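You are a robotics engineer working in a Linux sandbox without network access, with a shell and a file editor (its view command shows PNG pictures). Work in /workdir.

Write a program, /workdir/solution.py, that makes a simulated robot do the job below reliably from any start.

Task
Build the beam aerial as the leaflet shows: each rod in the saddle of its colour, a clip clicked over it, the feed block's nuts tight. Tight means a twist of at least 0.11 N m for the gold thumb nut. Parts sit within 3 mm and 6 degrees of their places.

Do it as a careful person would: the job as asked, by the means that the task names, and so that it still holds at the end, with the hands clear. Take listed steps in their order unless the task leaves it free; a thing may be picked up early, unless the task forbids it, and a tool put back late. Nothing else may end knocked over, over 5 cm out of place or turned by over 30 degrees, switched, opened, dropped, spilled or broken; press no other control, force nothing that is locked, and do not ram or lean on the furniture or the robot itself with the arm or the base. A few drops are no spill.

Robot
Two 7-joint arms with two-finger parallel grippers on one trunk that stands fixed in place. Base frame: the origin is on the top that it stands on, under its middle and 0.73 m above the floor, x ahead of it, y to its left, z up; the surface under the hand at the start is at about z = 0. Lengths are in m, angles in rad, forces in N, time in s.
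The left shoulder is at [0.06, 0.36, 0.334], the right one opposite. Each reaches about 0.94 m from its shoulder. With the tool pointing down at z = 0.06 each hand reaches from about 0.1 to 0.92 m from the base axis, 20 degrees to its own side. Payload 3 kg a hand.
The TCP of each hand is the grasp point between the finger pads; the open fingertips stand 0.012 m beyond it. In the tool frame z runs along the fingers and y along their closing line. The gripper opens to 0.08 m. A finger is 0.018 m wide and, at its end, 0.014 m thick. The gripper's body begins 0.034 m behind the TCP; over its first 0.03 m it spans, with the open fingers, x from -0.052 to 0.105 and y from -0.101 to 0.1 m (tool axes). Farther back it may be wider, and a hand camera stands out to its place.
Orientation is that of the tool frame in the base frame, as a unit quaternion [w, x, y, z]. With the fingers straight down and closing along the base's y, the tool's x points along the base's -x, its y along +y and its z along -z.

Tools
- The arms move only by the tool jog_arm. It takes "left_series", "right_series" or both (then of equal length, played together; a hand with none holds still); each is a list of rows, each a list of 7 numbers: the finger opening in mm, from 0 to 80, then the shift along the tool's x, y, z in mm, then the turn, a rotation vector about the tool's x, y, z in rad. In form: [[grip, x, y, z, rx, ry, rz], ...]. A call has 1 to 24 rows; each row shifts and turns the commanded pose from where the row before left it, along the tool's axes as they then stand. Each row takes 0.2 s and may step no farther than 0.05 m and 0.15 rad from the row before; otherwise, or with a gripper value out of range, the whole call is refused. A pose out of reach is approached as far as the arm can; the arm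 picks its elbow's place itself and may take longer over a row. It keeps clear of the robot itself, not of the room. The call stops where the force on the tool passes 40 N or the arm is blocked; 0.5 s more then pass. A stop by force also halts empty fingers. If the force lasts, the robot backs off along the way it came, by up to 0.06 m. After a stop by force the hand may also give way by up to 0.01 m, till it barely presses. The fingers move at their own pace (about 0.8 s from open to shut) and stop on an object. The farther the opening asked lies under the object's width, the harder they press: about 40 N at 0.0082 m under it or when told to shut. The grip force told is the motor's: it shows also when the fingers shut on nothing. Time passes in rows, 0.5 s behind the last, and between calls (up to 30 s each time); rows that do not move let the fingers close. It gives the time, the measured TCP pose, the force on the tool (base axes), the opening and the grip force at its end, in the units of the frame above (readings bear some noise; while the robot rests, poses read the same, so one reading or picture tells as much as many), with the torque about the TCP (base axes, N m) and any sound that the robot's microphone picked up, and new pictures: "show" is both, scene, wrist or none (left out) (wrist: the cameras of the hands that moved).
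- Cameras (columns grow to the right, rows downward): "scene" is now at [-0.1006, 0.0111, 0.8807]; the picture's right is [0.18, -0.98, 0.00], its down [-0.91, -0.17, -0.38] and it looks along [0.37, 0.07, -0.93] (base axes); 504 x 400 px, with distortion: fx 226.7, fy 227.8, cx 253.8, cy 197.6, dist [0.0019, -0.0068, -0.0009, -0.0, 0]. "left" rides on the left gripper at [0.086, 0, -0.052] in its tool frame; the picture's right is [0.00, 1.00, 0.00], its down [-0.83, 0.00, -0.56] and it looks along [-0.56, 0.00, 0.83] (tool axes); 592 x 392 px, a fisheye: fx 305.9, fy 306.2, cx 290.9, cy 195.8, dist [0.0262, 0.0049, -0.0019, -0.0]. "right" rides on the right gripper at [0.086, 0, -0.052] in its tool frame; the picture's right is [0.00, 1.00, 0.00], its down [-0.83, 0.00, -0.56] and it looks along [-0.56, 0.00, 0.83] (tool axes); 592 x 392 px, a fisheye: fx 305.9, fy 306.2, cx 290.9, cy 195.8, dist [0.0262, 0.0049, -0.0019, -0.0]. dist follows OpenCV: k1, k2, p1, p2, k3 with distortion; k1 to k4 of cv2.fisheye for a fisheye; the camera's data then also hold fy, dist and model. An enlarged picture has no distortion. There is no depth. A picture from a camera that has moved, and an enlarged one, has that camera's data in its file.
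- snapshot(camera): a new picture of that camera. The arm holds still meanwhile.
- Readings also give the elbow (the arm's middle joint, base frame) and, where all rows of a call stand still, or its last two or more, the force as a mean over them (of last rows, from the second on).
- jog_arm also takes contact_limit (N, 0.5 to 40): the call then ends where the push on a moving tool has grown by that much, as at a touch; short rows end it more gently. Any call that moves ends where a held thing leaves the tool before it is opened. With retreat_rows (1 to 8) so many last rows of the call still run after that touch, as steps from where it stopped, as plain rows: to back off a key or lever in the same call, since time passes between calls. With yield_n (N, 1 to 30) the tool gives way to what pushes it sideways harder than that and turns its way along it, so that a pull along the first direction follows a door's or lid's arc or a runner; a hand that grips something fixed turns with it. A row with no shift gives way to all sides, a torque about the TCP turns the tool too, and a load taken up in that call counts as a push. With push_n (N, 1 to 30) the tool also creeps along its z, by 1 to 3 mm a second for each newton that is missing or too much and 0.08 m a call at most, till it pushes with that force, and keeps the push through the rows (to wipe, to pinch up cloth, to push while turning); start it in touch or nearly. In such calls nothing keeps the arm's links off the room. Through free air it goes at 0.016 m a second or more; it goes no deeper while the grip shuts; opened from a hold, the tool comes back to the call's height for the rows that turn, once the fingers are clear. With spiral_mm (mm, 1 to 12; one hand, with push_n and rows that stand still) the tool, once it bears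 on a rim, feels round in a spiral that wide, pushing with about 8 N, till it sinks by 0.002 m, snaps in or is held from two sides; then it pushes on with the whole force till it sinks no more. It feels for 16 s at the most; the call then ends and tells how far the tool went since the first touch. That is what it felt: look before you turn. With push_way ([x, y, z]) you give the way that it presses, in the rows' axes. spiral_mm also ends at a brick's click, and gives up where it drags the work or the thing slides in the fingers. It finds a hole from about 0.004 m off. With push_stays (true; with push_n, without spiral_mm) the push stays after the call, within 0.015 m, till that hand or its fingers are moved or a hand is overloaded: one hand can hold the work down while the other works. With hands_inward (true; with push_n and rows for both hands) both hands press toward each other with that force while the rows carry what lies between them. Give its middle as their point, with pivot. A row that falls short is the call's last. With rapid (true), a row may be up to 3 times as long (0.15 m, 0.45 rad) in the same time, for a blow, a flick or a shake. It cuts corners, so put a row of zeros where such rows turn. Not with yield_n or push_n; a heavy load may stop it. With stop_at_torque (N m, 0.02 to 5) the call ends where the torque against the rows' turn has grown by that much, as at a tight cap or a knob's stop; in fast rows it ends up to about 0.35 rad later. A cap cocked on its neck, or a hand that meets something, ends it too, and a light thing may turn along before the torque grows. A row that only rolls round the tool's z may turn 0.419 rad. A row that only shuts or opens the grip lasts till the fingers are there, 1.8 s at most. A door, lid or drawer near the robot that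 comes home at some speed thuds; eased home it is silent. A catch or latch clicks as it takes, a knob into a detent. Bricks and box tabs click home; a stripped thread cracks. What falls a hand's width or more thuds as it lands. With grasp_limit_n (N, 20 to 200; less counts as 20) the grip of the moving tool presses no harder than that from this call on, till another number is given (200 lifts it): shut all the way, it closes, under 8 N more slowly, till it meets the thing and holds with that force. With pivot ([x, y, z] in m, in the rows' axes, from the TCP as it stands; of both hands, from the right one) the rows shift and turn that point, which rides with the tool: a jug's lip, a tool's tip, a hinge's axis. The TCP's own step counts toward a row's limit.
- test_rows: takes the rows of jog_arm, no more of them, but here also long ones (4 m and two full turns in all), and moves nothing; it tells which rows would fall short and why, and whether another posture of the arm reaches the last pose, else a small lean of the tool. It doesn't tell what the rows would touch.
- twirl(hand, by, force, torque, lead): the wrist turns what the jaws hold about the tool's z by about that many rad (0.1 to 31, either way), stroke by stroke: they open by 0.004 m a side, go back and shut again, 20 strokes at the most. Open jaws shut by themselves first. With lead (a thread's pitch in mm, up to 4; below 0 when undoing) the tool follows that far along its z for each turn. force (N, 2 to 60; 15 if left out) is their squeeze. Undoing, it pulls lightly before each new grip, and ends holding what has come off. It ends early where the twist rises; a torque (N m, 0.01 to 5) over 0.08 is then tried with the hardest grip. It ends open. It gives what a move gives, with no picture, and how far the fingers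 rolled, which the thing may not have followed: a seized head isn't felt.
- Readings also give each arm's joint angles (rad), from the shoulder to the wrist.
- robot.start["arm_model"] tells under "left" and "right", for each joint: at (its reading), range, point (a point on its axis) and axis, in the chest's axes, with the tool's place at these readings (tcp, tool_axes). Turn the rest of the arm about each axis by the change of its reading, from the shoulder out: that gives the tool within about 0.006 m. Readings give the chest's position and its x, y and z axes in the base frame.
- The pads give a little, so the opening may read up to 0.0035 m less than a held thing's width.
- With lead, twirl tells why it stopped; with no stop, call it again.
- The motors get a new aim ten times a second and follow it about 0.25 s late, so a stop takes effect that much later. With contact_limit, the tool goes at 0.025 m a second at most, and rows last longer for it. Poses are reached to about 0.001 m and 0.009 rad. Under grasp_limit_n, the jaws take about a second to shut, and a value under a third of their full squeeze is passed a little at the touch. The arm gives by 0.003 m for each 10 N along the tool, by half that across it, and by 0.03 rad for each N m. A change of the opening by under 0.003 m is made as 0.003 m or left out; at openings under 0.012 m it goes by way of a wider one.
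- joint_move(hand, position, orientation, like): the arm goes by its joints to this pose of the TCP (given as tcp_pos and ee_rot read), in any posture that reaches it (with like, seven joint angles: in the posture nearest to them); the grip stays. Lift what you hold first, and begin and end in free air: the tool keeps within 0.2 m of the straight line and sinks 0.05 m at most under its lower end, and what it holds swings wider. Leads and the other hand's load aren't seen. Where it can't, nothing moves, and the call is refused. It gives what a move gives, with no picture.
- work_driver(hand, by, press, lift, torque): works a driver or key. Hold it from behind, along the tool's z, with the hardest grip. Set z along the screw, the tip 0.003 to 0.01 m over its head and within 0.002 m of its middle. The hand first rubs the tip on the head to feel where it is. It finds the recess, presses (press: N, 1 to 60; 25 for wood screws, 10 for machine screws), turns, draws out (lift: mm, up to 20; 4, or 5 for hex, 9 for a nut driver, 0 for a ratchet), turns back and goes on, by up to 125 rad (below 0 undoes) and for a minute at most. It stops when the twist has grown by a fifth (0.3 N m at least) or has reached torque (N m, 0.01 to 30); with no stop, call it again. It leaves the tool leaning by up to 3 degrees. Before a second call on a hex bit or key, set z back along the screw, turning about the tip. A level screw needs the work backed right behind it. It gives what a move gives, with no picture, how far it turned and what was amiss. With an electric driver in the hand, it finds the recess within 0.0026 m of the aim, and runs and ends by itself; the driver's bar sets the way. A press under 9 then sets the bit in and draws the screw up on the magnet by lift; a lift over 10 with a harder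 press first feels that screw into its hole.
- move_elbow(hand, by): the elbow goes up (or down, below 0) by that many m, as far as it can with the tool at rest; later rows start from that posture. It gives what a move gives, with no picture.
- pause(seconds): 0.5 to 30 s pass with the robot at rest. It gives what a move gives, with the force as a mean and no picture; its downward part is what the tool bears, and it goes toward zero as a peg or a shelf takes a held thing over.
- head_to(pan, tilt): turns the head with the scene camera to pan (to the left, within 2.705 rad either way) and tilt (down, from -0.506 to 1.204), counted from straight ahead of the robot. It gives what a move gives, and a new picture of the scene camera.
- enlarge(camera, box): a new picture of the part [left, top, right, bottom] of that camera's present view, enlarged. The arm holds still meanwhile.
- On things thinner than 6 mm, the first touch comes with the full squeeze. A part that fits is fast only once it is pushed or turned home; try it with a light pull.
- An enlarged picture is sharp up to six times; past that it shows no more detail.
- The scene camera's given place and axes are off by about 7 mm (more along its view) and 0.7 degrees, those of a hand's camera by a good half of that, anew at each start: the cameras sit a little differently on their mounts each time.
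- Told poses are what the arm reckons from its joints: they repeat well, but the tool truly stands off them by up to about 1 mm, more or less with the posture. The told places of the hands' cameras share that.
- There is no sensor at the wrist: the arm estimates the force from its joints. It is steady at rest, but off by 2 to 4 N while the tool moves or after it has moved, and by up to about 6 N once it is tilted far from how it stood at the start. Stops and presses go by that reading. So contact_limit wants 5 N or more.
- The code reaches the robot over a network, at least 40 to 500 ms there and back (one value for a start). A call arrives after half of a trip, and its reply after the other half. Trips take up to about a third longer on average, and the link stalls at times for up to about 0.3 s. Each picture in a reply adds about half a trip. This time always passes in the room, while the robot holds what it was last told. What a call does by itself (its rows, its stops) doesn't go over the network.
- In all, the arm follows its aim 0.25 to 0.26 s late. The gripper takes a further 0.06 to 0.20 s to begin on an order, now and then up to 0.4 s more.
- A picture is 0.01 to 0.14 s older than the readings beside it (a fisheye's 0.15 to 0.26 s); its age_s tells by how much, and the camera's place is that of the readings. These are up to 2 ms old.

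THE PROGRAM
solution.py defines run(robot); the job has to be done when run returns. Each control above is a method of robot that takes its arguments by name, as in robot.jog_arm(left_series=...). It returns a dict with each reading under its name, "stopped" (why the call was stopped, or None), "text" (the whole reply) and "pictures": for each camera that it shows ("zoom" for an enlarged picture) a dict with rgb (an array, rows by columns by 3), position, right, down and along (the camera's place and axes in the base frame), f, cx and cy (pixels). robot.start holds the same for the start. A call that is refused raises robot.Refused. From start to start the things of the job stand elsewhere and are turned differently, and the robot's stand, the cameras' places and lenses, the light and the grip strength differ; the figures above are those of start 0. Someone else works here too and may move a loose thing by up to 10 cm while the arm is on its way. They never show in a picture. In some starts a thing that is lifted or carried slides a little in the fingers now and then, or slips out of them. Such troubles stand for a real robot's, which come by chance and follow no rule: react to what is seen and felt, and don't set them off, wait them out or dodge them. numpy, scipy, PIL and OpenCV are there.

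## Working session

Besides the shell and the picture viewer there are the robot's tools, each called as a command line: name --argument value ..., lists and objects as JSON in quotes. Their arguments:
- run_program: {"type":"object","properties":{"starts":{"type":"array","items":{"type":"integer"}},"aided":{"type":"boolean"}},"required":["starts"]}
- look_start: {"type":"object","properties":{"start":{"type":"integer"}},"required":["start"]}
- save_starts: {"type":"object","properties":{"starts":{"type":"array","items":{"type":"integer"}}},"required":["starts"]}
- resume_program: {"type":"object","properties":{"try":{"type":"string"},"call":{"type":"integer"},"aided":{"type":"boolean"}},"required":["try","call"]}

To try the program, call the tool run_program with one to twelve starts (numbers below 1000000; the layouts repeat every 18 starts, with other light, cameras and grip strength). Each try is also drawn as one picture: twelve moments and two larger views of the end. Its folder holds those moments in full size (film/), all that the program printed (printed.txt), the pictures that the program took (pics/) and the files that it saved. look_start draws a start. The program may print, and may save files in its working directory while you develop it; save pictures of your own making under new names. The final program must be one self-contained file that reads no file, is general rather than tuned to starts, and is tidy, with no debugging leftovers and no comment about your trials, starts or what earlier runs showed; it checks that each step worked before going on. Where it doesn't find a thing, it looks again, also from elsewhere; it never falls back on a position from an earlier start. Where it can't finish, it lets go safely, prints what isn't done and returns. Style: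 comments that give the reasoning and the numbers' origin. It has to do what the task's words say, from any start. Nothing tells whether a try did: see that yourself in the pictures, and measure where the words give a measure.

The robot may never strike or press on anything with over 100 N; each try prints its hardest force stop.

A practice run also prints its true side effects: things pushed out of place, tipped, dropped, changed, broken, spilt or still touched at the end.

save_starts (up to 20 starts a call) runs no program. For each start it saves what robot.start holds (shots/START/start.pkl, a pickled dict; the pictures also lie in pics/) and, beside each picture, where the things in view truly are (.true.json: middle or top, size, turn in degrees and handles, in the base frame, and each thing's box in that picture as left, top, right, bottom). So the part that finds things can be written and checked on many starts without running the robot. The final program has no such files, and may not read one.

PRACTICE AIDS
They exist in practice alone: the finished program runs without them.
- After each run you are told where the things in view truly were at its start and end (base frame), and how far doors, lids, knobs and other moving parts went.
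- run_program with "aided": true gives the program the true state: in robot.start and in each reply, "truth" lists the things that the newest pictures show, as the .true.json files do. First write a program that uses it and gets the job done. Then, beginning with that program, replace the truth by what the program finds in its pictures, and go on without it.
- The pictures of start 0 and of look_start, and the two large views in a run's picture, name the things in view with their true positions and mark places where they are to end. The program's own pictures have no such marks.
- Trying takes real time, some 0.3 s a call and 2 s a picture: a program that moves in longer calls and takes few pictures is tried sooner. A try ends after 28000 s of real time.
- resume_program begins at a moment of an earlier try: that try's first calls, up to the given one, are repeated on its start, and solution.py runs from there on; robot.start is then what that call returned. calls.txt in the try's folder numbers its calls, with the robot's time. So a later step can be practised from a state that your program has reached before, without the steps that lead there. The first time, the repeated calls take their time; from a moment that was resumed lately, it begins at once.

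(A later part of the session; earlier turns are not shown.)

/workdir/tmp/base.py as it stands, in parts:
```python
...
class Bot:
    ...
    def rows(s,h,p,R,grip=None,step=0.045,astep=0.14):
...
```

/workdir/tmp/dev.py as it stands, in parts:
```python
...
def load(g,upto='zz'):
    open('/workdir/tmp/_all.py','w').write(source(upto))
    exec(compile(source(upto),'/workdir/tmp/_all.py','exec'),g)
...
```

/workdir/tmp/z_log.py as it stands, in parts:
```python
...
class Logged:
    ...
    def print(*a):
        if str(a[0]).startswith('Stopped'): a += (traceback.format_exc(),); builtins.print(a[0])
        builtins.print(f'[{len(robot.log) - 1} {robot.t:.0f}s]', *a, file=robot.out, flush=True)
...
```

run_program --starts '[5000,5001,5002,5003,5004,5005,5006,5007,5008,5009,5010,5011]'

```text
start 5000: the program ran to its end; ended at 1412 s after 569 calls; force stops 0; side effects: none; picture: runs/042_start5000/film.png
truly, at the start (base frame, m): red aerial rod middle [0.365, 0.233, 0.007], turned -87.0 degrees; orange aerial rod middle [0.257, -0.454, 0.007], turned 84.0 degrees; yellow aerial rod middle [0.533, -0.449, 0.007], turned 61.0 degrees; green aerial rod middle [0.354, 0.381, 0.007], turned -21.0 degrees; blue aerial rod middle [0.26, -0.113, 0.007], turned 39.0 degrees; purple aerial rod middle [0.248, 0.118, 0.007], turned 36.0 degrees; black feed block middle [0.45, 0.101, 0.007], turned -150.0 degrees; white saddle clip middle [0.481, -0.116, 0.008], turned -105.0 degrees; white saddle clip middle [0.335, 0.177, 0.008], turned -60.0 degrees; white saddle clip middle [0.188, -0.262, 0.008], turned 161.0 degrees; white saddle clip middle [0.195, -0.314, 0.008], turned 153.0 degrees; white saddle clip middle [0.341, -0.053, 0.008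], turned 9.0 degrees; white saddle clip middle [0.3, -0.236, 0.008], turned -179.0 degrees; gold thumb nut middle [0.443, -0.336, 0.007], turned -119.0 degrees; gold thumb nut middle [0.513, -0.198, 0.007], turned -150.0 degrees; aerial leaflet middle [0.646, -0.056, 0.133], turned -92.0 degrees
truly, at the end (base frame, m): red aerial rod middle [0.38, 0.135, 0.061], turned -90.0 degrees; orange aerial rod middle [0.38, -0.025, 0.061], turned 90.0 degrees; yellow aerial rod middle [0.38, -0.092, 0.061], turned 90.0 degrees; green aerial rod middle [0.38, -0.159, 0.061], turned 90.0 degrees; blue aerial rod middle [0.38, -0.226, 0.061], turned 90.0 degrees; purple aerial rod middle [0.38, -0.293, 0.061], turned -90.0 degrees; black feed block middle [0.38, 0.056, 0.059], turned -90.0 degrees; white saddle clip middle [0.38, -0.159, 0.062], turned -90.0 degrees; white saddle clip middle [0.38, -0.293, 0.062], turned -90.0 degrees; white saddle clip middle [0.38, -0.025, 0.062], turned 90.0 degrees; white saddle clip middle [0.38, -0.092, 0.062], turned 90.0 degrees; white saddle clip middle [0.38, -0.226, 0.062], turned 90.0 degrees; white saddle clip middle [0.38, 0.135, 0.062], turned 90.0 degrees; gold thumb nut middle [0.38, 0.033, 0.072], turned -84.0 degrees; gold thumb nut middle [0.38, 0.077, 0.072], turned -179.0 degrees
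feed block: the jaws didn't shut on the part as they should
feed block: the clip part isn't where it was seen
The aerial is built.

start 5001: the program ran to its end; ended at 1759 s after 438 calls; force stops 0; side effects: none; picture: runs/042_start5001/film.png
truly, at the start (base frame, m): red aerial rod middle [0.414, 0.123, 0.007], turned 1.0 degrees; orange aerial rod middle [0.317, -0.367, 0.007], turned -180.0 degrees; yellow aerial rod middle [0.442, -0.276, 0.007], turned -179.0 degrees; green aerial rod middle [0.351, 0.357, 0.007], turned 130.0 degrees; blue aerial rod middle [0.245, -0.642, 0.007], turned 37.0 degrees; purple aerial rod middle [0.317, 0.146, 0.007], turned -71.0 degrees; black feed block middle [0.46, -0.096, 0.007], turned 26.0 degrees; white saddle clip middle [0.333, -0.198, 0.008], turned 177.0 degrees; white saddle clip middle [0.13, 0.012, 0.008], turned 29.0 degrees; white saddle clip middle [0.494, 0.05, 0.008], turned -116.0 degrees; white saddle clip middle [0.359, -0.479, 0.008], turned 106.0 degrees; white saddle clip middle [0.297, -0.054, 0.008], turned 109.0 degrees; white saddle clip middle [0.265, -0.423, 0.008], turned 25.0 degrees; gold thumb nut middle [0.513, -0.479, 0.007], turned 12.0 degrees; gold thumb nut middle [0.592, -0.573, 0.007], turned 31.0 degrees; aerial leaflet middle [0.677, -0.18, 0.133], turned -90.0 degrees
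truly, at the end (base frame, m): red aerial rod middle [0.414, 0.123, 0.007], turned 1.0 degrees; orange aerial rod middle [0.434, -0.692, 0.007], turned 165.0 degrees; yellow aerial rod middle [0.188, -0.153, 0.007], turned -149.0 degrees; green aerial rod middle [0.463, -0.571, 0.007], turned 100.0 degrees; blue aerial rod middle [0.244, -0.641, 0.007], turned 32.0 degrees; purple aerial rod middle [0.317, 0.146, 0.007], turned -71.0 degrees; black feed block middle [0.253, 0.03, 0.034], turned 31.0 degrees; white saddle clip middle [0.518, 0.209, 0.008], turned 149.0 degrees; white saddle clip middle [0.13, 0.012, 0.008], turned 29.0 degrees; white saddle clip middle [0.494, 0.05, 0.008], turned -116.0 degrees; white saddle clip middle [0.522, -0.721, 0.008], turned 106.0 degrees; white saddle clip middle [0.248, 0.207, 0.008], turned 110.0 degrees; white saddle clip middle [0.315, -0.689, 0.008], turned -19.0 degrees; gold thumb nut middle [0.513, -0.479, 0.007], turned 12.0 degrees; gold thumb nut middle [0.592, -0.573, 0.007], turned 31.0 degrees
feed block: the jaws didn't shut on the part as they should
feed block: the clip part isn't where it was seen
feed block: the part slipped out of the fingers
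feed block: the part slipped out of the fingers
feed block: the block part isn't where it was seen
feed block: the block part isn't where it was seen
feed block: the block part isn't where it was seen
feed block: the block part isn't where it was seen
feed block: the part isn't to be found
feed block: the jaws didn't shut on the part as they should
feed block: seen from close by, the part lies too awkwardly
feed block: neither hand can get at the part
Stopped: the feed block can't be built in
Not done: feed block, thumb nut 1, thumb nut 2, red rod, orange rod, yellow rod, green rod, blue rod, purple rod, clip on the red rod, clip on the orange rod, clip on the yellow rod, clip on the green rod, clip on the blue rod, clip on the purple rod

start 5002: the program ran to its end; ended at 1407 s after 603 calls; force stops 0; side effects: none; picture: runs/042_start5002/film.png
truly, at the start (base frame, m): red aerial rod middle [0.469, 0.399, 0.007], turned 60.0 degrees; orange aerial rod middle [0.214, -0.422, 0.007], turned -170.0 degrees; yellow aerial rod middle [0.476, -0.379, 0.007], turned -173.0 degrees; green aerial rod middle [0.415, 0.038, 0.007], turned 126.0 degrees; blue aerial rod middle [0.388, -0.349, 0.007], turned -136.0 degrees; purple aerial rod middle [0.469, 0.218, 0.007], turned 146.0 degrees; black feed block middle [0.362, -0.14, 0.007], turned -99.0 degrees; white saddle clip middle [0.303, 0.232, 0.008], turned 4.0 degrees; white saddle clip middle [0.226, 0.211, 0.008], turned 73.0 degrees; white saddle clip middle [0.035, -0.195, 0.008], turned -56.0 degrees; white saddle clip middle [0.249, -0.122, 0.008], turned 91.0 degrees; white saddle clip middle [0.404, -0.469, 0.008], turned 59.0 degrees; gold thumb nut middle [0.481, -0.169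, 0.007], turned 92.0 degrees; aerial leaflet middle [0.627, -0.08, 0.133], turned -90.0 degrees; tape measure middle [0.64, -0.56, 0.033], turned -120.0 degrees
truly, at the end (base frame, m): red aerial rod middle [0.33, 0.135, 0.061], turned 90.0 degrees; orange aerial rod middle [0.33, -0.025, 0.061], turned -90.0 degrees; yellow aerial rod middle [0.33, -0.092, 0.061], turned -90.0 degrees; green aerial rod middle [0.33, -0.159, 0.061], turned 90.0 degrees; blue aerial rod middle [0.33, -0.226, 0.061], turned -90.0 degrees; purple aerial rod middle [0.33, -0.293, 0.061], turned 90.0 degrees; black feed block middle [0.33, 0.055, 0.059], turned -90.0 degrees; white saddle clip middle [0.33, -0.293, 0.062], turned 90.0 degrees; white saddle clip middle [0.33, -0.226, 0.062], turned 90.0 degrees; white saddle clip middle [0.33, -0.159, 0.062], turned -90.0 degrees; white saddle clip middle [0.33, -0.092, 0.062], turned -90.0 degrees; white saddle clip middle [0.33, -0.025, 0.062], turned -90.0 degrees; white saddle clip middle [0.33, 0.135, 0.062], turned 90.0 degrees; gold thumb nut middle [0.33, 0.033, 0.072], turned -13.0 degrees; gold thumb nut middle [0.33, 0.077, 0.072], turned 74.0 degrees
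feed block: the hand didn't get down to the part
orange rod: the hand didn't get down to the part
The aerial is built.

start 5003: the program ran to its end; ended at 1364 s after 573 calls; force stops 0; side effects: none; picture: runs/042_start5003/film.png
truly, at the start (base frame, m): red aerial rod middle [0.419, -0.044, 0.007], turned 7.0 degrees; orange aerial rod middle [0.457, -0.215, 0.007], turned 142.0 degrees; yellow aerial rod middle [0.258, -0.512, 0.007], turned -55.0 degrees; green aerial rod middle [0.551, 0.252, 0.007], turned -163.0 degrees; blue aerial rod middle [0.502, -0.386, 0.007], turned -13.0 degrees; purple aerial rod middle [0.19, 0.252, 0.007], turned 110.0 degrees; black feed block middle [0.525, -0.05, 0.007], turned 0.0 degrees; white saddle clip middle [0.285, -0.209, 0.008], turned -145.0 degrees; white saddle clip middle [0.309, -0.397, 0.008], turned -22.0 degrees; white saddle clip middle [0.191, -0.239, 0.008], turned 16.0 degrees; white saddle clip middle [0.278, -0.063, 0.008], turned 101.0 degrees; white saddle clip middle [0.227, -0.401, 0.008], turned -174.0 degrees; white saddle clip middle [0.324, -0.086, 0.008], turned -110.0 degrees; gold thumb nut middle [0.447, -0.372, 0.007], turned 34.0 degrees; gold thumb nut middle [0.579, -0.435, 0.007], turned -171.0 degrees; aerial leaflet middle [0.677, -0.08, 0.133], turned -90.0 degrees
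truly, at the end (base frame, m): red aerial rod middle [0.38, 0.135, 0.061], turned -91.0 degrees; orange aerial rod middle [0.38, -0.025, 0.061], turned 90.0 degrees; yellow aerial rod middle [0.38, -0.092, 0.061], turned -90.0 degrees; green aerial rod middle [0.38, -0.159, 0.061], turned -90.0 degrees; blue aerial rod middle [0.38, -0.226, 0.061], turned 90.0 degrees; purple aerial rod middle [0.38, -0.293, 0.061], turned 90.0 degrees; black feed block middle [0.381, 0.056, 0.059], turned 90.0 degrees; white saddle clip middle [0.38, 0.135, 0.062], turned -90.0 degrees; white saddle clip middle [0.38, -0.226, 0.062], turned -90.0 degrees; white saddle clip middle [0.38, -0.159, 0.062], turned -90.0 degrees; white saddle clip middle [0.38, -0.092, 0.062], turned -90.0 degrees; white saddle clip middle [0.38, -0.293, 0.062], turned -90.0 degrees; white saddle clip middle [0.38, -0.025, 0.062], turned 90.0 degrees; gold thumb nut middle [0.38, 0.077, 0.072], turned 79.0 degrees; gold thumb nut middle [0.38, 0.033, 0.072], turned -102.0 degrees
feed block: the part slipped out of the fingers
The aerial is built.

start 5004: the program ran to its end; ended at 1249 s after 555 calls; force stops 0; side effects: none; picture: runs/042_start5004/film.png
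truly, at the start (base frame, m): red aerial rod middle [0.312, 0.351, 0.007], turned 81.0 degrees; orange aerial rod middle [0.364, -0.305, 0.007], turned -81.0 degrees; yellow aerial rod middle [0.112, -0.225, 0.007], turned 120.0 degrees; green aerial rod middle [0.412, 0.516, 0.007], turned -46.0 degrees; blue aerial rod middle [0.201, -0.074, 0.007], turned 104.0 degrees; purple aerial rod middle [0.336, 0.187, 0.007], turned -174.0 degrees; black feed block middle [0.436, 0.117, 0.007], turned -23.0 degrees; white saddle clip middle [0.452, 0.314, 0.008], turned -174.0 degrees; white saddle clip middle [0.355, -0.019, 0.008], turned -165.0 degrees; white saddle clip middle [0.227, 0.127, 0.008], turned -116.0 degrees; white saddle clip middle [0.504, -0.056, 0.008], turned -102.0 degrees; white saddle clip middle [0.267, -0.224, 0.008], turned -121.0 degrees; white saddle clip middle [0.266, -0.014, 0.008], turned -164.0 degrees; gold thumb nut middle [0.347, -0.065, 0.007], turned 148.0 degrees; gold thumb nut middle [0.246, 0.064, 0.007], turned 4.0 degrees; aerial leaflet middle [0.648, 0.03, 0.133], turned -92.0 degrees
truly, at the end (base frame, m): red aerial rod middle [0.38, 0.236, 0.061], turned 90.0 degrees; orange aerial rod middle [0.38, 0.075, 0.061], turned -90.0 degrees; yellow aerial rod middle [0.38, 0.008, 0.061], turned 90.0 degrees; green aerial rod middle [0.38, -0.059, 0.061], turned -90.0 degrees; blue aerial rod middle [0.38, -0.126, 0.061], turned 90.0 degrees; purple aerial rod middle [0.38, -0.192, 0.061], turned -90.0 degrees; black feed block middle [0.381, 0.155, 0.059], turned -90.0 degrees; white saddle clip middle [0.38, 0.235, 0.062], turned 90.0 degrees; white saddle clip middle [0.38, 0.008, 0.062], turned -90.0 degrees; white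 saddle clip middle [0.38, -0.193, 0.062], turned 90.0 degrees; white saddle clip middle [0.38, -0.126, 0.062], turned 90.0 degrees; white saddle clip middle [0.38, 0.075, 0.062], turned -90.0 degrees; white saddle clip middle [0.38, -0.059, 0.062], turned -90.0 degrees; gold thumb nut middle [0.38, 0.133, 0.072], turned 134.0 degrees; gold thumb nut middle [0.38, 0.177, 0.072], turned -48.0 degrees
The aerial is built.

start 5005: the program ran to its end; ended at 1398 s after 625 calls; force stops 0; side effects: none; picture: runs/042_start5005/film.png
truly, at the start (base frame, m): red aerial rod middle [0.403, 0.483, 0.007], turned 82.0 degrees; orange aerial rod middle [0.34, -0.334, 0.007], turned 91.0 degrees; yellow aerial rod middle [0.213, -0.208, 0.007], turned 89.0 degrees; green aerial rod middle [0.309, 0.417, 0.007], turned 82.0 degrees; blue aerial rod middle [0.45, -0.225, 0.007], turned -23.0 degrees; purple aerial rod middle [0.183, 0.29, 0.007], turned -93.0 degrees; black feed block middle [0.469, 0.134, 0.007], turned -4.0 degrees; white saddle clip middle [0.241, -0.27, 0.008], turned 60.0 degrees; white saddle clip middle [0.367, 0.164, 0.008], turned -25.0 degrees; white saddle clip middle [0.42, -0.003, 0.008], turned 99.0 degrees; white saddle clip middle [0.209, -0.005, 0.008], turned 125.0 degrees; white saddle clip middle [0.305, -0.282, 0.008], turned 55.0 degrees; gold thumb nut middle [0.434, -0.062, 0.007], turned -151.0 degrees; gold thumb nut middle [0.272, 0.039, 0.007], turned -31.0 degrees; aerial leaflet middle [0.623, 0.003, 0.133], turned -91.0 degrees; masking tape middle [0.63, 0.52, 0.013], turned -90.0 degrees
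truly, at the end (base frame, m): red aerial rod middle [0.33, 0.235, 0.061], turned 90.0 degrees; orange aerial rod middle [0.33, 0.075, 0.061], turned 90.0 degrees; yellow aerial rod middle [0.33, 0.008, 0.061], turned 91.0 degrees; green aerial rod middle [0.33, -0.059, 0.061], turned 90.0 degrees; blue aerial rod middle [0.33, -0.126, 0.061], turned -90.0 degrees; purple aerial rod middle [0.33, -0.193, 0.061], turned 91.0 degrees; black feed block middle [0.33, 0.155, 0.059], turned 90.0 degrees; white saddle clip middle [0.33, -0.126, 0.062], turned 90.0 degrees; white saddle clip middle [0.33, -0.193, 0.062], turned -90.0 degrees; white saddle clip middle [0.33, 0.075, 0.062], turned -90.0 degrees; white saddle clip middle [0.33, 0.008, 0.062], turned 90.0 degrees; white saddle clip middle [0.33, -0.059, 0.062], turned 90.0 degrees; white saddle clip middle [0.33, 0.235, 0.062], turned 90.0 degrees; gold thumb nut middle [0.33, 0.133, 0.072], turned -123.0 degrees; gold thumb nut middle [0.33, 0.177, 0.072], turned -51.0 degrees
feed block: the jaws didn't shut on the part as they should
feed block: the part slipped out of the fingers
clip on the red rod: the jaws didn't shut on the part as they should
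clip on the blue rod: the part slipped out of the fingers
clip on the purple rod: the clip part isn't where it was seen
clip on the purple rod: the part slipped out of the fingers
The aerial is built.

start 5006: the program ran to its end; ended at 1515 s after 580 calls; force stops 0; side effects: none; picture: runs/042_start5006/film.png
truly, at the start (base frame, m): red aerial rod middle [0.288, 0.298, 0.007], turned -80.0 degrees; orange aerial rod middle [0.448, -0.408, 0.007], turned -87.0 degrees; yellow aerial rod middle [0.347, -0.406, 0.007], turned 179.0 degrees; green aerial rod middle [0.215, 0.023, 0.007], turned 95.0 degrees; blue aerial rod middle [0.321, -0.189, 0.007], turned -159.0 degrees; purple aerial rod middle [0.293, 0.18, 0.007], turned -137.0 degrees; black feed block middle [0.464, 0.053, 0.007], turned -91.0 degrees; white saddle clip middle [0.421, -0.118, 0.008], turned -111.0 degrees; white saddle clip middle [0.135, -0.259, 0.008], turned -124.0 degrees; white saddle clip middle [0.199, -0.203, 0.008], turned 51.0 degrees; white saddle clip middle [0.53, -0.308, 0.008], turned 10.0 degrees; white saddle clip middle [0.273, -0.29, 0.008], turned -102.0 degrees; gold thumb nut middle [0.343, -0.557, 0.007], turned -8.0 degrees; aerial leaflet middle [0.667, -0.076, 0.133], turned -92.0 degrees; tape measure middle [0.69, -0.56, 0.033], turned -120.0 degrees
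truly, at the end (base frame, m): red aerial rod middle [0.38, 0.135, 0.061], turned -90.0 degrees; orange aerial rod middle [0.38, -0.025, 0.061], turned -90.0 degrees; yellow aerial rod middle [0.38, -0.092, 0.061], turned -90.0 degrees; green aerial rod middle [0.38, -0.159, 0.061], turned 89.0 degrees; blue aerial rod middle [0.38, -0.226, 0.061], turned -90.0 degrees; purple aerial rod middle [0.38, -0.293, 0.061], turned 90.0 degrees; black feed block middle [0.38, 0.055, 0.059], turned -90.0 degrees; white saddle clip middle [0.38, 0.135, 0.062], turned -90.0 degrees; white saddle clip middle [0.38, -0.293, 0.062], turned -90.0 degrees; white saddle clip middle [0.38, -0.092, 0.062], turned -90.0 degrees; white saddle clip middle [0.38, -0.226, 0.062], turned -90.0 degrees; white saddle clip middle [0.38, -0.025, 0.062], turned 90.0 degrees; white saddle clip middle [0.38, -0.159, 0.062], turned 90.0 degrees; gold thumb nut middle [0.38, 0.077, 0.072], turned -40.0 degrees; gold thumb nut middle [0.38, 0.033, 0.072], turned -1.0 degrees
thumb nut 1: the jaws didn't shut on the part as they should
thumb nut 1: the nut part isn't where it was seen
The aerial is built.

start 5007: the program ran to its end; ended at 1303 s after 551 calls; force stops 0; side effects: none; picture: runs/042_start5007/film.png
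truly, at the start (base frame, m): red aerial rod middle [0.268, -0.103, 0.007], turned 13.0 degrees; orange aerial rod middle [0.393, -0.511, 0.007], turned -91.0 degrees; green aerial rod middle [0.473, 0.323, 0.007], turned -170.0 degrees; blue aerial rod middle [0.265, -0.246, 0.007], turned 92.0 degrees; purple aerial rod middle [0.526, 0.164, 0.007], turned 175.0 degrees; black feed block middle [0.425, -0.056, 0.007], turned 5.0 degrees; white saddle clip middle [0.347, -0.077, 0.008], turned 30.0 degrees; white saddle clip middle [0.31, 0.109, 0.008], turned 156.0 degrees; white saddle clip middle [0.112, -0.09, 0.008], turned 152.0 degrees; white saddle clip middle [0.416, 0.089, 0.008], turned -153.0 degrees; white saddle clip middle [0.273, 0.046, 0.008], turned 133.0 degrees; white saddle clip middle [0.323, -0.153, 0.008], turned 90.0 degrees; gold thumb nut middle [0.396, -0.46, 0.007], turned 16.0 degrees; gold thumb nut middle [0.225, -0.3, 0.007], turned 106.0 degrees; aerial leaflet middle [0.667, -0.231, 0.133], turned -89.0 degrees; masking tape middle [0.68, 0.32, 0.013], turned -90.0 degrees
truly, at the end (base frame, m): red aerial rod middle [0.38, 0.035, 0.061], turned 90.0 degrees; orange aerial rod middle [0.38, -0.125, 0.061], turned -90.0 degrees; yellow aerial rod middle [0.38, -0.192, 0.061], turned 90.0 degrees; green aerial rod middle [0.38, -0.259, 0.061], turned 91.0 degrees; blue aerial rod middle [0.38, -0.326, 0.061], turned 90.0 degrees; purple aerial rod middle [0.38, -0.393, 0.061], turned 90.0 degrees; black feed block middle [0.38, -0.045, 0.059], turned 90.0 degrees; white saddle clip middle [0.38, -0.259, 0.062], turned -90.0 degrees; white saddle clip middle [0.38, -0.192, 0.062], turned 90.0 degrees; white saddle clip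 middle [0.38, -0.326, 0.062], turned -90.0 degrees; white saddle clip middle [0.38, 0.035, 0.062], turned -90.0 degrees; white saddle clip middle [0.38, -0.393, 0.062], turned -90.0 degrees; white saddle clip middle [0.38, -0.125, 0.062], turned -90.0 degrees; gold thumb nut middle [0.38, -0.023, 0.072], turned 25.0 degrees; gold thumb nut middle [0.38, -0.067, 0.072], turned -158.0 degrees
clip on the purple rod: the jaws didn't shut on the part as they should
clip on the purple rod: the clip part isn't where it was seen
The aerial is built.

start 5008: the program ran to its end; ended at 1176 s after 532 calls; force stops 0; side effects: none; picture: runs/042_start5008/film.png
truly, at the start (base frame, m): red aerial rod middle [0.37, 0.4, 0.007], turned -71.0 degrees; orange aerial rod middle [0.116, -0.134, 0.007], turned -6.0 degrees; yellow aerial rod middle [0.208, -0.194, 0.007], turned 151.0 degrees; green aerial rod middle [0.179, 0.187, 0.007], turned -80.0 degrees; blue aerial rod middle [0.276, -0.338, 0.007], turned -62.0 degrees; purple aerial rod middle [0.306, 0.223, 0.007], turned -27.0 degrees; black feed block middle [0.439, -0.058, 0.007], turned 166.0 degrees; white saddle clip middle [0.513, 0.075, 0.008], turned -85.0 degrees; white saddle clip middle [0.226, -0.025, 0.008], turned 146.0 degrees; white saddle clip middle [0.396, 0.312, 0.008], turned 115.0 degrees; white saddle clip middle [0.344, 0.074, 0.008], turned 28.0 degrees; white saddle clip middle [0.236, 0.036, 0.008], turned 132.0 degrees; white saddle clip middle [0.367, -0.253, 0.008], turned -177.0 degrees; gold thumb nut middle [0.312, -0.035, 0.007], turned -111.0 degrees; gold thumb nut middle [0.287, -0.165, 0.007], turned 8.0 degrees; aerial leaflet middle [0.677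, 0.02, 0.133], turned -90.0 degrees
truly, at the end (base frame, m): red aerial rod middle [0.38, 0.235, 0.061], turned -90.0 degrees; orange aerial rod middle [0.38, 0.075, 0.061], turned 90.0 degrees; yellow aerial rod middle [0.38, 0.008, 0.061], turned 90.0 degrees; green aerial rod middle [0.38, -0.059, 0.061], turned -90.0 degrees; blue aerial rod middle [0.38, -0.126, 0.061], turned -90.0 degrees; purple aerial rod middle [0.38, -0.193, 0.061], turned -90.0 degrees; black feed block middle [0.38, 0.156, 0.059], turned -90.0 degrees; white saddle clip middle [0.38, 0.075, 0.062], turned 90.0 degrees; white saddle clip middle [0.38, -0.059, 0.062], turned -90.0 degrees; white saddle clip middle [0.38, -0.193, 0.062], turned 90.0 degrees; white saddle clip middle [0.38, 0.235, 0.062], turned 90.0 degrees; white saddle clip middle [0.38, 0.008, 0.062], turned 90.0 degrees; white saddle clip middle [0.38, -0.126, 0.062], turned -90.0 degrees; gold thumb nut middle [0.38, 0.177, 0.072], turned -137.0 degrees; gold thumb nut middle [0.38, 0.133, 0.072], turned 46.0 degrees
The aerial is built.

start 5009: the program ran to its end; ended at 1177 s after 528 calls; force stops 0; side effects: none; picture: runs/042_start5009/film.png
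truly, at the start (base frame, m): red aerial rod middle [0.497, 0.278, 0.007], turned -148.0 degrees; orange aerial rod middle [0.452, -0.437, 0.007], turned -62.0 degrees; yellow aerial rod middle [0.381, -0.566, 0.007], turned -121.0 degrees; green aerial rod middle [0.329, 0.302, 0.007], turned 45.0 degrees; blue aerial rod middle [0.206, -0.474, 0.007], turned 159.0 degrees; purple aerial rod middle [0.292, 0.093, 0.007], turned 167.0 degrees; black feed block middle [0.438, -0.069, 0.007], turned -2.0 degrees; white saddle clip middle [0.138, 0.058, 0.008], turned -74.0 degrees; white saddle clip middle [0.121, -0.129, 0.008], turned 134.0 degrees; white saddle clip middle [0.253, -0.323, 0.008], turned 70.0 degrees; white saddle clip middle [0.535, -0.076, 0.008], turned 139.0 degrees; white saddle clip middle [0.449, -0.221, 0.008], turned 0.0 degrees; white saddle clip middle [0.288, -0.263, 0.008], turned -120.0 degrees; gold thumb nut middle [0.319, -0.057, 0.007], turned 6.0 degrees; gold thumb nut middle [0.179, -0.076, 0.007], turned 7.0 degrees; aerial leaflet middle [0.677, -0.08, 0.133], turned -90.0 degrees
truly, at the end (base frame, m): red aerial rod middle [0.38, 0.135, 0.061], turned -90.0 degrees; orange aerial rod middle [0.38, -0.025, 0.061], turned -90.0 degrees; yellow aerial rod middle [0.38, -0.092, 0.061], turned -90.0 degrees; green aerial rod middle [0.38, -0.159, 0.061], turned 90.0 degrees; blue aerial rod middle [0.38, -0.226, 0.061], turned 90.0 degrees; purple aerial rod middle [0.38, -0.293, 0.061], turned -90.0 degrees; black feed block middle [0.38, 0.055, 0.059], turned 90.0 degrees; white saddle clip middle [0.38, -0.293, 0.062], turned 90.0 degrees; white saddle clip middle [0.38, -0.226, 0.062], turned 90.0 degrees; white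 saddle clip middle [0.38, -0.025, 0.062], turned 90.0 degrees; white saddle clip middle [0.38, -0.159, 0.062], turned 90.0 degrees; white saddle clip middle [0.38, -0.092, 0.062], turned -90.0 degrees; white saddle clip middle [0.38, 0.135, 0.062], turned -90.0 degrees; gold thumb nut middle [0.38, 0.077, 0.072], turned -18.0 degrees; gold thumb nut middle [0.38, 0.033, 0.072], turned 11.0 degrees
The aerial is built.

start 5010: the program ran to its end; ended at 1585 s after 583 calls; force stops 0; side effects: none; picture: runs/042_start5010/film.png
truly, at the start (base frame, m): red aerial rod middle [0.412, 0.315, 0.007], turned 76.0 degrees; orange aerial rod middle [0.403, -0.483, 0.007], turned 81.0 degrees; yellow aerial rod middle [0.373, -0.29, 0.007], turned -31.0 degrees; green aerial rod middle [0.487, 0.252, 0.007], turned -84.0 degrees; blue aerial rod middle [0.271, -0.057, 0.007], turned 88.0 degrees; purple aerial rod middle [0.098, 0.097, 0.007], turned -71.0 degrees; black feed block middle [0.36, 0.041, 0.007], turned -121.0 degrees; white saddle clip middle [0.132, 0.252, 0.008], turned -36.0 degrees; white saddle clip middle [0.231, 0.22, 0.008], turned -18.0 degrees; white saddle clip middle [0.301, 0.246, 0.008], turned 166.0 degrees; white saddle clip middle [0.126, 0.022, 0.008], turned -109.0 degrees; white saddle clip middle [0.169, -0.097, 0.008], turned -174.0 degrees; gold thumb nut middle [0.386, -0.098, 0.007], turned 168.0 degrees; gold thumb nut middle [0.435, -0.139, 0.007], turned -9.0 degrees; aerial leaflet middle [0.586, -0.04, 0.133], turned -87.0 degrees; masking tape middle [0.63, 0.47, 0.013], turned -90.0 degrees
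truly, at the end (base frame, m): red aerial rod middle [0.33, 0.185, 0.061], turned 90.0 degrees; orange aerial rod middle [0.33, 0.025, 0.061], turned 90.0 degrees; yellow aerial rod middle [0.33, -0.042, 0.061], turned -90.0 degrees; green aerial rod middle [0.33, -0.109, 0.061], turned -90.0 degrees; blue aerial rod middle [0.33, -0.176, 0.061], turned 90.0 degrees; purple aerial rod middle [0.33, -0.243, 0.061], turned -90.0 degrees; black feed block middle [0.33, 0.105, 0.059], turned -90.0 degrees; white saddle clip middle [0.33, 0.025, 0.062], turned 90.0 degrees; white saddle clip middle [0.33, -0.042, 0.062], turned 90.0 degrees; white saddle clip middle [0.33, -0.243, 0.062], turned 90.0 degrees; white saddle clip middle [0.33, 0.185, 0.062], turned -90.0 degrees; white saddle clip middle [0.33, -0.176, 0.062], turned 90.0 degrees; white saddle clip middle [0.33, -0.109, 0.062], turned -90.0 degrees; gold thumb nut middle [0.33, 0.127, 0.072], turned 143.0 degrees; gold thumb nut middle [0.33, 0.083, 0.072], turned 0.0 degrees
feed block: the jaws didn't shut on the part as they should
The aerial is built.

start 5011: the program ran to its end; ended at 1268 s after 543 calls; force stops 0; side effects: none; picture: runs/042_start5011/film.png
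truly, at the start (base frame, m): red aerial rod middle [0.214, 0.17, 0.007], turned 134.0 degrees; orange aerial rod middle [0.422, -0.475, 0.007], turned -42.0 degrees; yellow aerial rod middle [0.638, -0.348, 0.007], turned 63.0 degrees; green aerial rod middle [0.126, 0.241, 0.007], turned 135.0 degrees; blue aerial rod middle [0.218, -0.342, 0.007], turned 47.0 degrees; purple aerial rod middle [0.126, -0.024, 0.007], turned 111.0 degrees; black feed block middle [0.274, -0.089, 0.007], turned -130.0 degrees; white saddle clip middle [0.18, -0.184, 0.008], turned -29.0 degrees; white saddle clip middle [0.425, -0.074, 0.008], turned 68.0 degrees; white saddle clip middle [0.345, -0.011, 0.008], turned 158.0 degrees; white saddle clip middle [0.391, -0.264, 0.008], turned -149.0 degrees; white saddle clip middle [0.288, -0.271, 0.008], turned -93.0 degrees; white saddle clip middle [0.746, -0.203, 0.008], turned -160.0 degrees; gold thumb nut middle [0.574, -0.226, 0.007], turned 122.0 degrees; gold thumb nut middle [0.458, -0.037, 0.007], turned -35.0 degrees; aerial leaflet middle [0.563, 0.077, 0.133], turned -40.0 degrees
truly, at the end (base frame, m): red aerial rod middle [0.244, 0.01, 0.061], turned 135.0 degrees; orange aerial rod middle [0.357, -0.102, 0.061], turned -45.0 degrees; yellow aerial rod middle [0.404, -0.15, 0.061], turned 135.0 degrees; green aerial rod middle [0.452, -0.198, 0.061], turned 135.0 degrees; blue aerial rod middle [0.5, -0.245, 0.061], turned 135.0 degrees; purple aerial rod middle [0.546, -0.292, 0.061], turned 136.0 degrees; black feed block middle [0.301, -0.046, 0.059], turned 135.0 degrees; white saddle clip middle [0.547, -0.292, 0.062], turned 135.0 degrees; white saddle clip middle [0.244, 0.011, 0.062], turned 135.0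 degrees; white saddle clip middle [0.404, -0.15, 0.062], turned 134.0 degrees; white saddle clip middle [0.357, -0.103, 0.062], turned 135.0 degrees; white saddle clip middle [0.452, -0.197, 0.062], turned 135.0 degrees; white saddle clip middle [0.499, -0.245, 0.062], turned 135.0 degrees; gold thumb nut middle [0.316, -0.062, 0.072], turned 23.0 degrees; gold thumb nut middle [0.285, -0.03, 0.072], turned -44.0 degrees
The aerial is built.
```

View /workdir/runs/042_start5001/film.png

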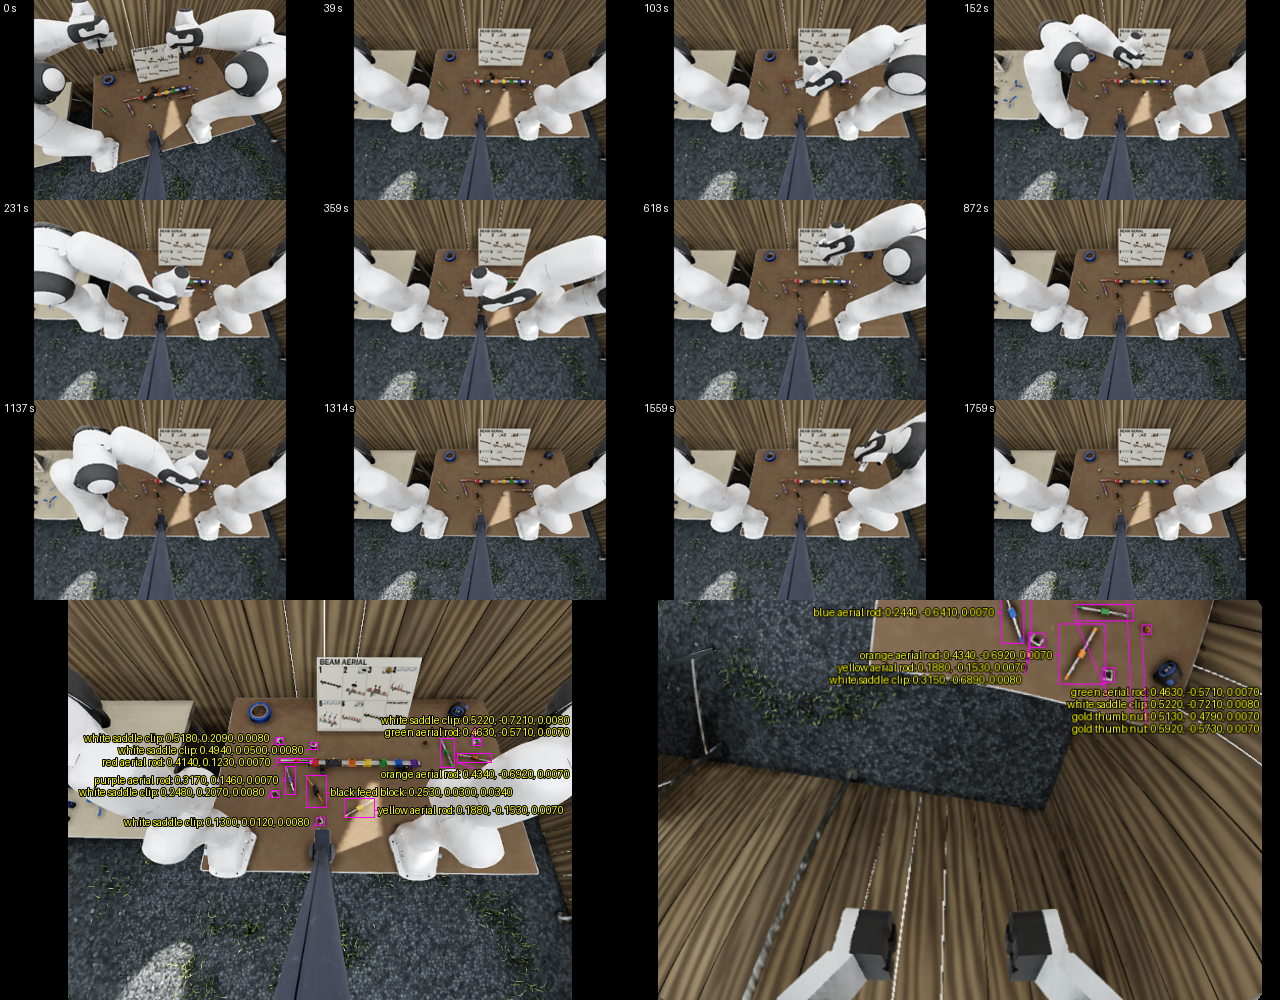

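```bash
cd /workdir/runs/042_start5001; ls; ls pics | wc -l; head -c 600 calls.txt; grep -n -i "slip\|left the\|thud" calls.txt | cut -c1-200 | head -20; cat ../../tmp/pics.py | head -40
```

```text
calls.txt
film
film.png
pics
printed.txt
solution.py
314
1 2.5 s joint_move
2 4.4 s joint_move
3 6.2 s joint_move
4 8.9 s joint_move
5 10.2 s head_to
6 13.9 s joint_move
7 17.0 s joint_move
8 19.6 s joint_move
9 19.8 s enlarge
10 24.2 s joint_move
11 24.4 s enlarge
12 27.7 s joint_move
13 27.8 s enlarge
14 30.8 s joint_move
15 31.0 s enlarge
16 35.2 s joint_move
17 38.6 s joint_move
18 40.7 s joint_move
19 42.8 s joint_move
20 43.0 s enlarge
21 45.9 s joint_move
22 46.0 s enlarge
23 49.4 s joint_move
24 49.5 s enlarge
25 52.6 s joint_move
26 52.8 s enlarge
27 56.6 s joint_move
28 59.8 s joint_move
29 61.2 s head_to
30 61.5 s enlarge
31 61.6 s enlargimport sys; sys.path.insert(0,'/workdir/tmp')
from dev import *
# usage: pics.py out.png RUN:k RUN:k ...   pictures of these log entries
ims=[]; R={}
for a in sys.argv[2:]:
    run,k=a.split(':'); k=int(k)
    r=R.setdefault(run,None) or Replay(run); R[run]=r
    for c,p in r.reply(k)['pictures'].items():
        im=p['rgb'][...,::-1].copy(); s=480/im.shape[0]; im=cv2.resize(im,None,fx=s,fy=s,interpolation=cv2.INTER_AREA)
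        cv2.putText(im,a[-12:],(5,20),0,0.6,(0,255,255),2); ims.append(im)
W=1450; rows=[[]]
for im in ims:
    if sum(i.shape[1] for i in rows[-1])+im.shape[1]>W: rows.append([])
    rows[-1].append(im)
cv2.imwrite(sys.argv[1],np.vstack([np.hstack(r+[np.zeros((480,W-sum(i.shape[1] for i in r),3),np.uint8)]) for r in rows]))
```

```bash
cd /workdir/runs/042_start5001; ls pics | grep png | sed -n '1,400p' | tr '\n' ' ' | cut -c1-2600; ls film; python3 - <<'E'
import json,glob,numpy as np
for f in sorted(glob.glob('pics/*.json')):
    j=json.load(open(f))
    if 'position' not in j: print(f,list(j)); break
    p=np.array(j['position']); a=np.array(j['along'])
    hit=p-a*p[2]/a[2]
    if np.hypot(hit[0]-0.253,hit[1]-0.03)<0.06: print(f,p.round(2),hit.round(2),j.get('f'))
E
```

```text
000_left.png 000_right.png 000_scene.png 006_scene.png 011_zoom.png 014_zoom.png 016_zoom.png 019_zoom.png 025_zoom.png 028_zoom.png 030_zoom.png 033_zoom.png 037_scene.png 038_zoom.png 039_zoom.png 040_zoom.png 041_zoom.png 042_zoom.png 043_zoom.png 044_zoom.png 045_zoom.png 049_right.png 052_zoom.png 073_zoom.png 081_zoom.png 082_left.png 085_zoom.png 093_left.png 094_zoom.png 101_left.png 102_zoom.png 104_left.png 107_zoom.png 120_zoom.png 121_left.png 123_zoom.png 125_left.png 126_zoom.png 129_left.png 130_zoom.png 134_scene.png 135_zoom.png 136_zoom.png 137_zoom.png 138_zoom.png 139_zoom.png 140_zoom.png 141_zoom.png 142_zoom.png 143_zoom.png 145_zoom.png 148_right.png 151_zoom.png 152_right.png 153_zoom.png 166_zoom.png 167_right.png 168_zoom.png 171_right.png 172_zoom.png 175_right.png 177_zoom.png 190_zoom.png 191_right.png 192_zoom.png 194_right.png 197_right.png 200_scene.png 201_zoom.png 202_zoom.png 203_zoom.png 204_zoom.png 205_zoom.png 206_zoom.png 207_zoom.png 208_zoom.png 211_right.png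 214_right.png 216_right.png 219_right.png 222_right.png 223_zoom.png 227_right.png 230_right.png 231_zoom.png 232_zoom.png 234_zoom.png 239_left.png 240_zoom.png 243_left.png 244_zoom.png 247_left.png 250_left.png 255_right.png 259_right.png 261_right.png 262_right.png 266_scene.png 267_zoom.png 268_zoom.png 269_zoom.png 270_zoom.png 271_zoom.png 272_zoom.png 273_zoom.png 274_zoom.png 277_right.png 280_right.png 282_right.png 285_right.png 288_right.png 289_zoom.png 293_right.png 295_right.png 296_zoom.png 297_zoom.png 303_left.png 304_zoom.png 306_left.png 307_zoom.png 311_left.png 313_left.png 319_right.png 321_right.png 323_right.png 324_right.png 326_right.png 327_zoom.png 329_zoom.png 330_zoom.png 331_zoom.png 332_zoom.png 334_right.png 337_scene.png 338_zoom.png 339_zoom.png 340_zoom.png 341_zoom.png 342_zoom.png 343_zoom.png 344_zoom.png 345_zoom.png 348_zoom.png 350_zoom.png 352_zoom.png 365_zoom.png 368_zoom.png 372_zoom.png 379_zoom.png 399_right.png 402_right.png 404_zoom.png 406_zoom.png 433_zoom.png 446_zoom.png 461_zoom.png 476_zoom.png 
00_0s.png
01_39s.png
02_103s.png
03_152s.png
04_231s.png
05_359s.png
06_618s.png
07_872s.png
08_1137s.png
09_1314s.png
10_1559s.png
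11_1759s.png
pics/006_scene.json [-0.1  -0.    0.88] [ 0.24 -0.    0.  ] 217.4
pics/037_scene.json [-0.1  -0.    0.88] [ 0.24 -0.    0.  ] 217.4
pics/038_zoom.json [-0.1  -0.    0.88] [ 0.24 -0.    0.  ] 894.4
pics/039_zoom.json [-0.1  -0.    0.88] [ 0.24 -0.    0.  ] 894.4
pics/040_zoom.json [-0.1  -0.    0.88] [ 0.24 -0.    0.  ] 900.8
pics/041_zoom.json [-0.1  -0.    0.88] [ 0.24 -0.    0.  ] 898.3
pics/042_zoom.json [-0.1  -0.    0.88] [ 0.24 -0.    0.  ] 900.8
pics/043_zoom.json [-0.1  -0.    0.88] [ 0.24 -0.    0.  ] 898.3
pics/044_zoom.json [-0.1  -0.    0.88] [ 0.24 -0.    0.  ] 894.4
pics/045_zoom.json [-0.1  -0.    0.88] [ 0.24 -0.    0.  ] 894.4
pics/134_scene.json [-0.1  -0.    0.88] [ 0.24 -0.    0.  ] 217.4
pics/135_zoom.json [-0.1  -0.    0.88] [ 0.24 -0.    0.  ] 876.4
pics/136_zoom.json [-0.1  -0.    0.88] [ 0.24 -0.    0.  ] 876.4
pics/137_zoom.json [-0.1  -0.    0.88] [ 0.24 -0.    0.  ] 881.8
pics/138_zoom.json [-0.1  -0.    0.88] [ 0.24 -0.    0.  ] 880.2
pics/139_zoom.json [-0.1  -0.    0.88] [ 0.24 -0.    0.  ] 881.8
pics/140_zoom.json [-0.1  -0.    0.88] [ 0.24 -0.    0.  ] 880.2
pics/141_zoom.json [-0.1  -0.    0.88] [ 0.24 -0.    0.  ] 876.4
pics/142_zoom.json [-0.1  -0.    0.88] [ 0.24 -0.    0.  ] 876.4
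pics/143_zoom.json [-0.1  -0.    0.88] [ 0.24 -0.    0.  ] 1728.7
pics/145_zoom.json [-0.1  -0.    0.88] [ 0.24 -0.    0.  ] 1728.7
pics/151_zoom.json [ 0.29 -0.11  0.18] [ 0.22 -0.01  0.  ] 385.4
pics/152_right.json [ 0.29 -0.11  0.18] [ 0.22 -0.01  0.  ] 305.9
pics/153_zoom.json [ 0.29 -0.11  0.18] [ 0.22 -0.01  0.  ] 401.0
pics/166_zoom.json [ 0.35 -0.02  0.18] [0.24 0.03 0.  ] 536.0
pics/167_right.json [ 0.35 -0.02  0.18] [0.24 0.03 0.  ] 305.9
pics/168_zoom.json [ 0.35 -0.02  0.18] [0.24 0.03 0.  ] 573.9
pics/171_right.json [0.1  0.01 0.24] [0.26 0.01 0.  ] 305.9
pics/172_zoom.json [0.1  0.01 0.24] [0.26 0.01 0.  ] 934.4
pics/175_right.json [0.28 0.2  0.24] [0.28 0.03 0.  ] 305.9
pics/177_zoom.json [0.31 0.13 0.18] [0.25 0.03 0.  ] 580.9
pics/190_zoom.json [ 0.28 -0.03  0.18] [0.22 0.08 0.  ] 450.7
pics/191_right.json [ 0.28 -0.03  0.18] [0.22 0.08 0.  ] 305.9
pics/192_zoom.json [ 0.28 -0.03  0.18] [0.22 0.08 0.  ] 466.8
pics/194_right.json [0.1  0.01 0.24] [0.26 0.01 0.  ] 305.9
pics/197_right.json [0.28 0.2  0.24] [0.28 0.03 0.  ] 305.9
pics/200_scene.json [-0.1  -0.    0.88] [ 0.24 -0.    0.  ] 217.4
pics/201_zoom.json [-0.1  -0.    0.88] [ 0.24 -0.    0.  ] 885.7
pics/202_zoom.json [-0.1  -0.    0.88] [ 0.24 -0.    0.  ] 876.4
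pics/203_zoom.json [-0.1  -0.    0.88] [ 0.24 -0.    0.  ] 891.2
pics/204_zoom.json [-0.1  -0.    0.88] [ 0.24 -0.    0.  ] 880.2
pics/205_zoom.json [-0.1  -0.    0.88] [ 0.24 -0.    0.  ] 891.2
pics/206_zoom.json [-0.1  -0.    0.88] [ 0.24 -0.    0.  ] 880.2
pics/207_zoom.json [-0.1  -0.    0.88] [ 0.24 -0.    0.  ] 885.0
pics/208_zoom.json [-0.1  -0.    0.88] [ 0.24 -0.    0.  ] 876.4
pics/266_scene.json [-0.1  -0.    0.88] [ 0.24 -0.    0.  ] 217.4
pics/267_zoom.json [-0.1  -0.    0.88] [ 0.24 -0.    0.  ] 885.7
pics/268_zoom.json [-0.1  -0.    0.88] [ 0.24 -0.    0.  ] 876.4
pics/269_zoom.json [-0.1  -0.    0.88] [ 0.24 -0.    0.  ] 891.2
pics/270_zoom.json [-0.1  -0.    0.88] [ 0.24 -0.    0.  ] 880.2
pics/271_zoom.json [-0.1  -0.    0.88] [ 0.24 -0.    0.  ] 891.2
pics/272_zoom.json [-0.1  -0.    0.88] [ 0.24 -0.    0.  ] 880.2
pics/273_zoom.json [-0.1  -0.    0.88] [ 0.24 -0.    0.  ] 885.0
pics/274_zoom.json [-0.1  -0.    0.88] [ 0.24 -0.    0.  ] 876.4
pics/326_right.json [0.09 0.01 0.24] [0.26 0.01 0.  ] 305.9
pics/327_zoom.json [0.09 0.01 0.24] [0.26 0.01 0.  ] 1181.0
pics/329_zoom.json [0.09 0.01 0.24] [0.26 0.01 0.  ] 965.1
pics/330_zoom.json [0.09 0.01 0.24] [0.26 0.01 0.  ] 1995.6
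pics/331_zoom.json [0.09 0.01 0.24] [0.26 0.01 0.  ] 1418.7
pics/332_zoom.json [0.09 0.01 0.24] [0.26 0.01 0.  ] 2208.4
pics/334_right.json [0.28 0.2  0.24] [ 0.28  0.03 -0.  ] 305.9
pics/337_scene.json [-0.1  -0.    0.88] [ 0.24 -0.    0.  ] 217.4
pics/338_zoom.json [-0.1  -0.    0.88] [ 0.24 -0.    0.  ] 885.7
pics/339_zoom.json [-0.1  -0.    0.88] [ 0.24 -0.    0.  ] 876.4
pics/340_zoom.json [-0.1  -0.    0.88] [ 0.24 -0.    0.  ] 891.2
pics/341_zoom.json [-0.1  -0.    0.88] [ 0.24 -0.    0.  ] 880.2
pics/342_zoom.json [-0.1  -0.    0.88] [ 0.24 -0.    0.  ] 891.2
pics/343_zoom.json [-0.1  -0.    0.88] [ 0.24 -0.    0.  ] 880.2
pics/344_zoom.json [-0.1  -0.    0.88] [ 0.24 -0.    0.  ] 885.0
pics/345_zoom.json [-0.1  -0.    0.88] [ 0.24 -0.    0.  ] 876.4
```

```bash
cd /workdir/runs/042_start5001; cat > /workdir/tmp/mont.py <<'E'
import sys,cv2,numpy as np
ims=[]
for a in sys.argv[2:]:
    im=cv2.imread(a); s=400/im.shape[0]; im=cv2.resize(im,None,fx=s,fy=s,interpolation=cv2.INTER_AREA)
    cv2.putText(im,a[-14:],(5,20),0,0.6,(0,255,255),2); ims.append(im)
W=1450; rows=[[]]
for im in ims:
    if sum(i.shape[1] for i in rows[-1])+im.shape[1]>W: rows.append([])
    rows[-1].append(im)
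cv2.imwrite(sys.argv[1],np.vstack([np.hstack(r+[np.zeros((400,W-sum(i.shape[1] for i in r),3),np.uint8)]) for r in rows]))
E
python3 /workdir/tmp/mont.py /workdir/pics/a.png pics/107_zoom.png pics/120_zoom.png pics/121_left.png pics/151_zoom.png pics/153_zoom.png pics/166_zoom.png pics/172_zoom.png pics/177_zoom.png pics/192_zoom.png; sed -n 85,140p calls.txt | tr '\n' ';'
```

```text
85 178.1 s joint_move;86 178.2 s snapshot;87 190.9 s joint_move;88 191.1 s enlarge;89 192.7 s jog_arm;90 193.8 s jog_arm;91 196.9 s jog_arm;92 198.0 s jog_arm;93 199.8 s jog_arm;94 201.6 s joint_move;95 203.2 s jog_arm;96 205.4 s jog_arm;97 206.6 s jog_arm;98 208.4 s jog_arm;99 211.7 s joint_move;100 211.9 s enlarge;101 212.4 s snapshot;102 214.9 s enlarge;103 220.8 s joint_move;104 221.0 s snapshot;105 230.8 s enlarge;106 236.3 s joint_move;107 236.4 s snapshot;108 262.7 s enlarge;109 266.2 s joint_move;110 268.9 s joint_move;111 270.0 s head_to;112 270.4 s enlarge;113 270.6 s enlarge;114 270.8 s enlarge;115 271.0 s enlarge;116 271.2 s enlarge;117 271.4 s enlarge;118 271.6 s enlarge;119 271.9 s enlarge;120 291.1 s enlarge;121 295.4 s enlarge;122 300.6 s joint_move;123 303.2 s joint_move;124 303.4 s snapshot;125 319.6 s joint_move;126 319.8 s enlarge;127 320.1 s snapshot;128 328.1 s enlarge;129 329.5 s jog_arm;130 330.6 s jog_arm;131 333.7 s jog_arm;132 334.9 s jog_arm;133 336.8 s jog_arm;134 340.4 s joint_move;135 342.1 s jog_arm;136 344.1 s jog_arm;137 345.2 s jog_arm;138 346.8 s jog_arm;139 350.1 s joint_move;140 350.2 s enlarge;
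```

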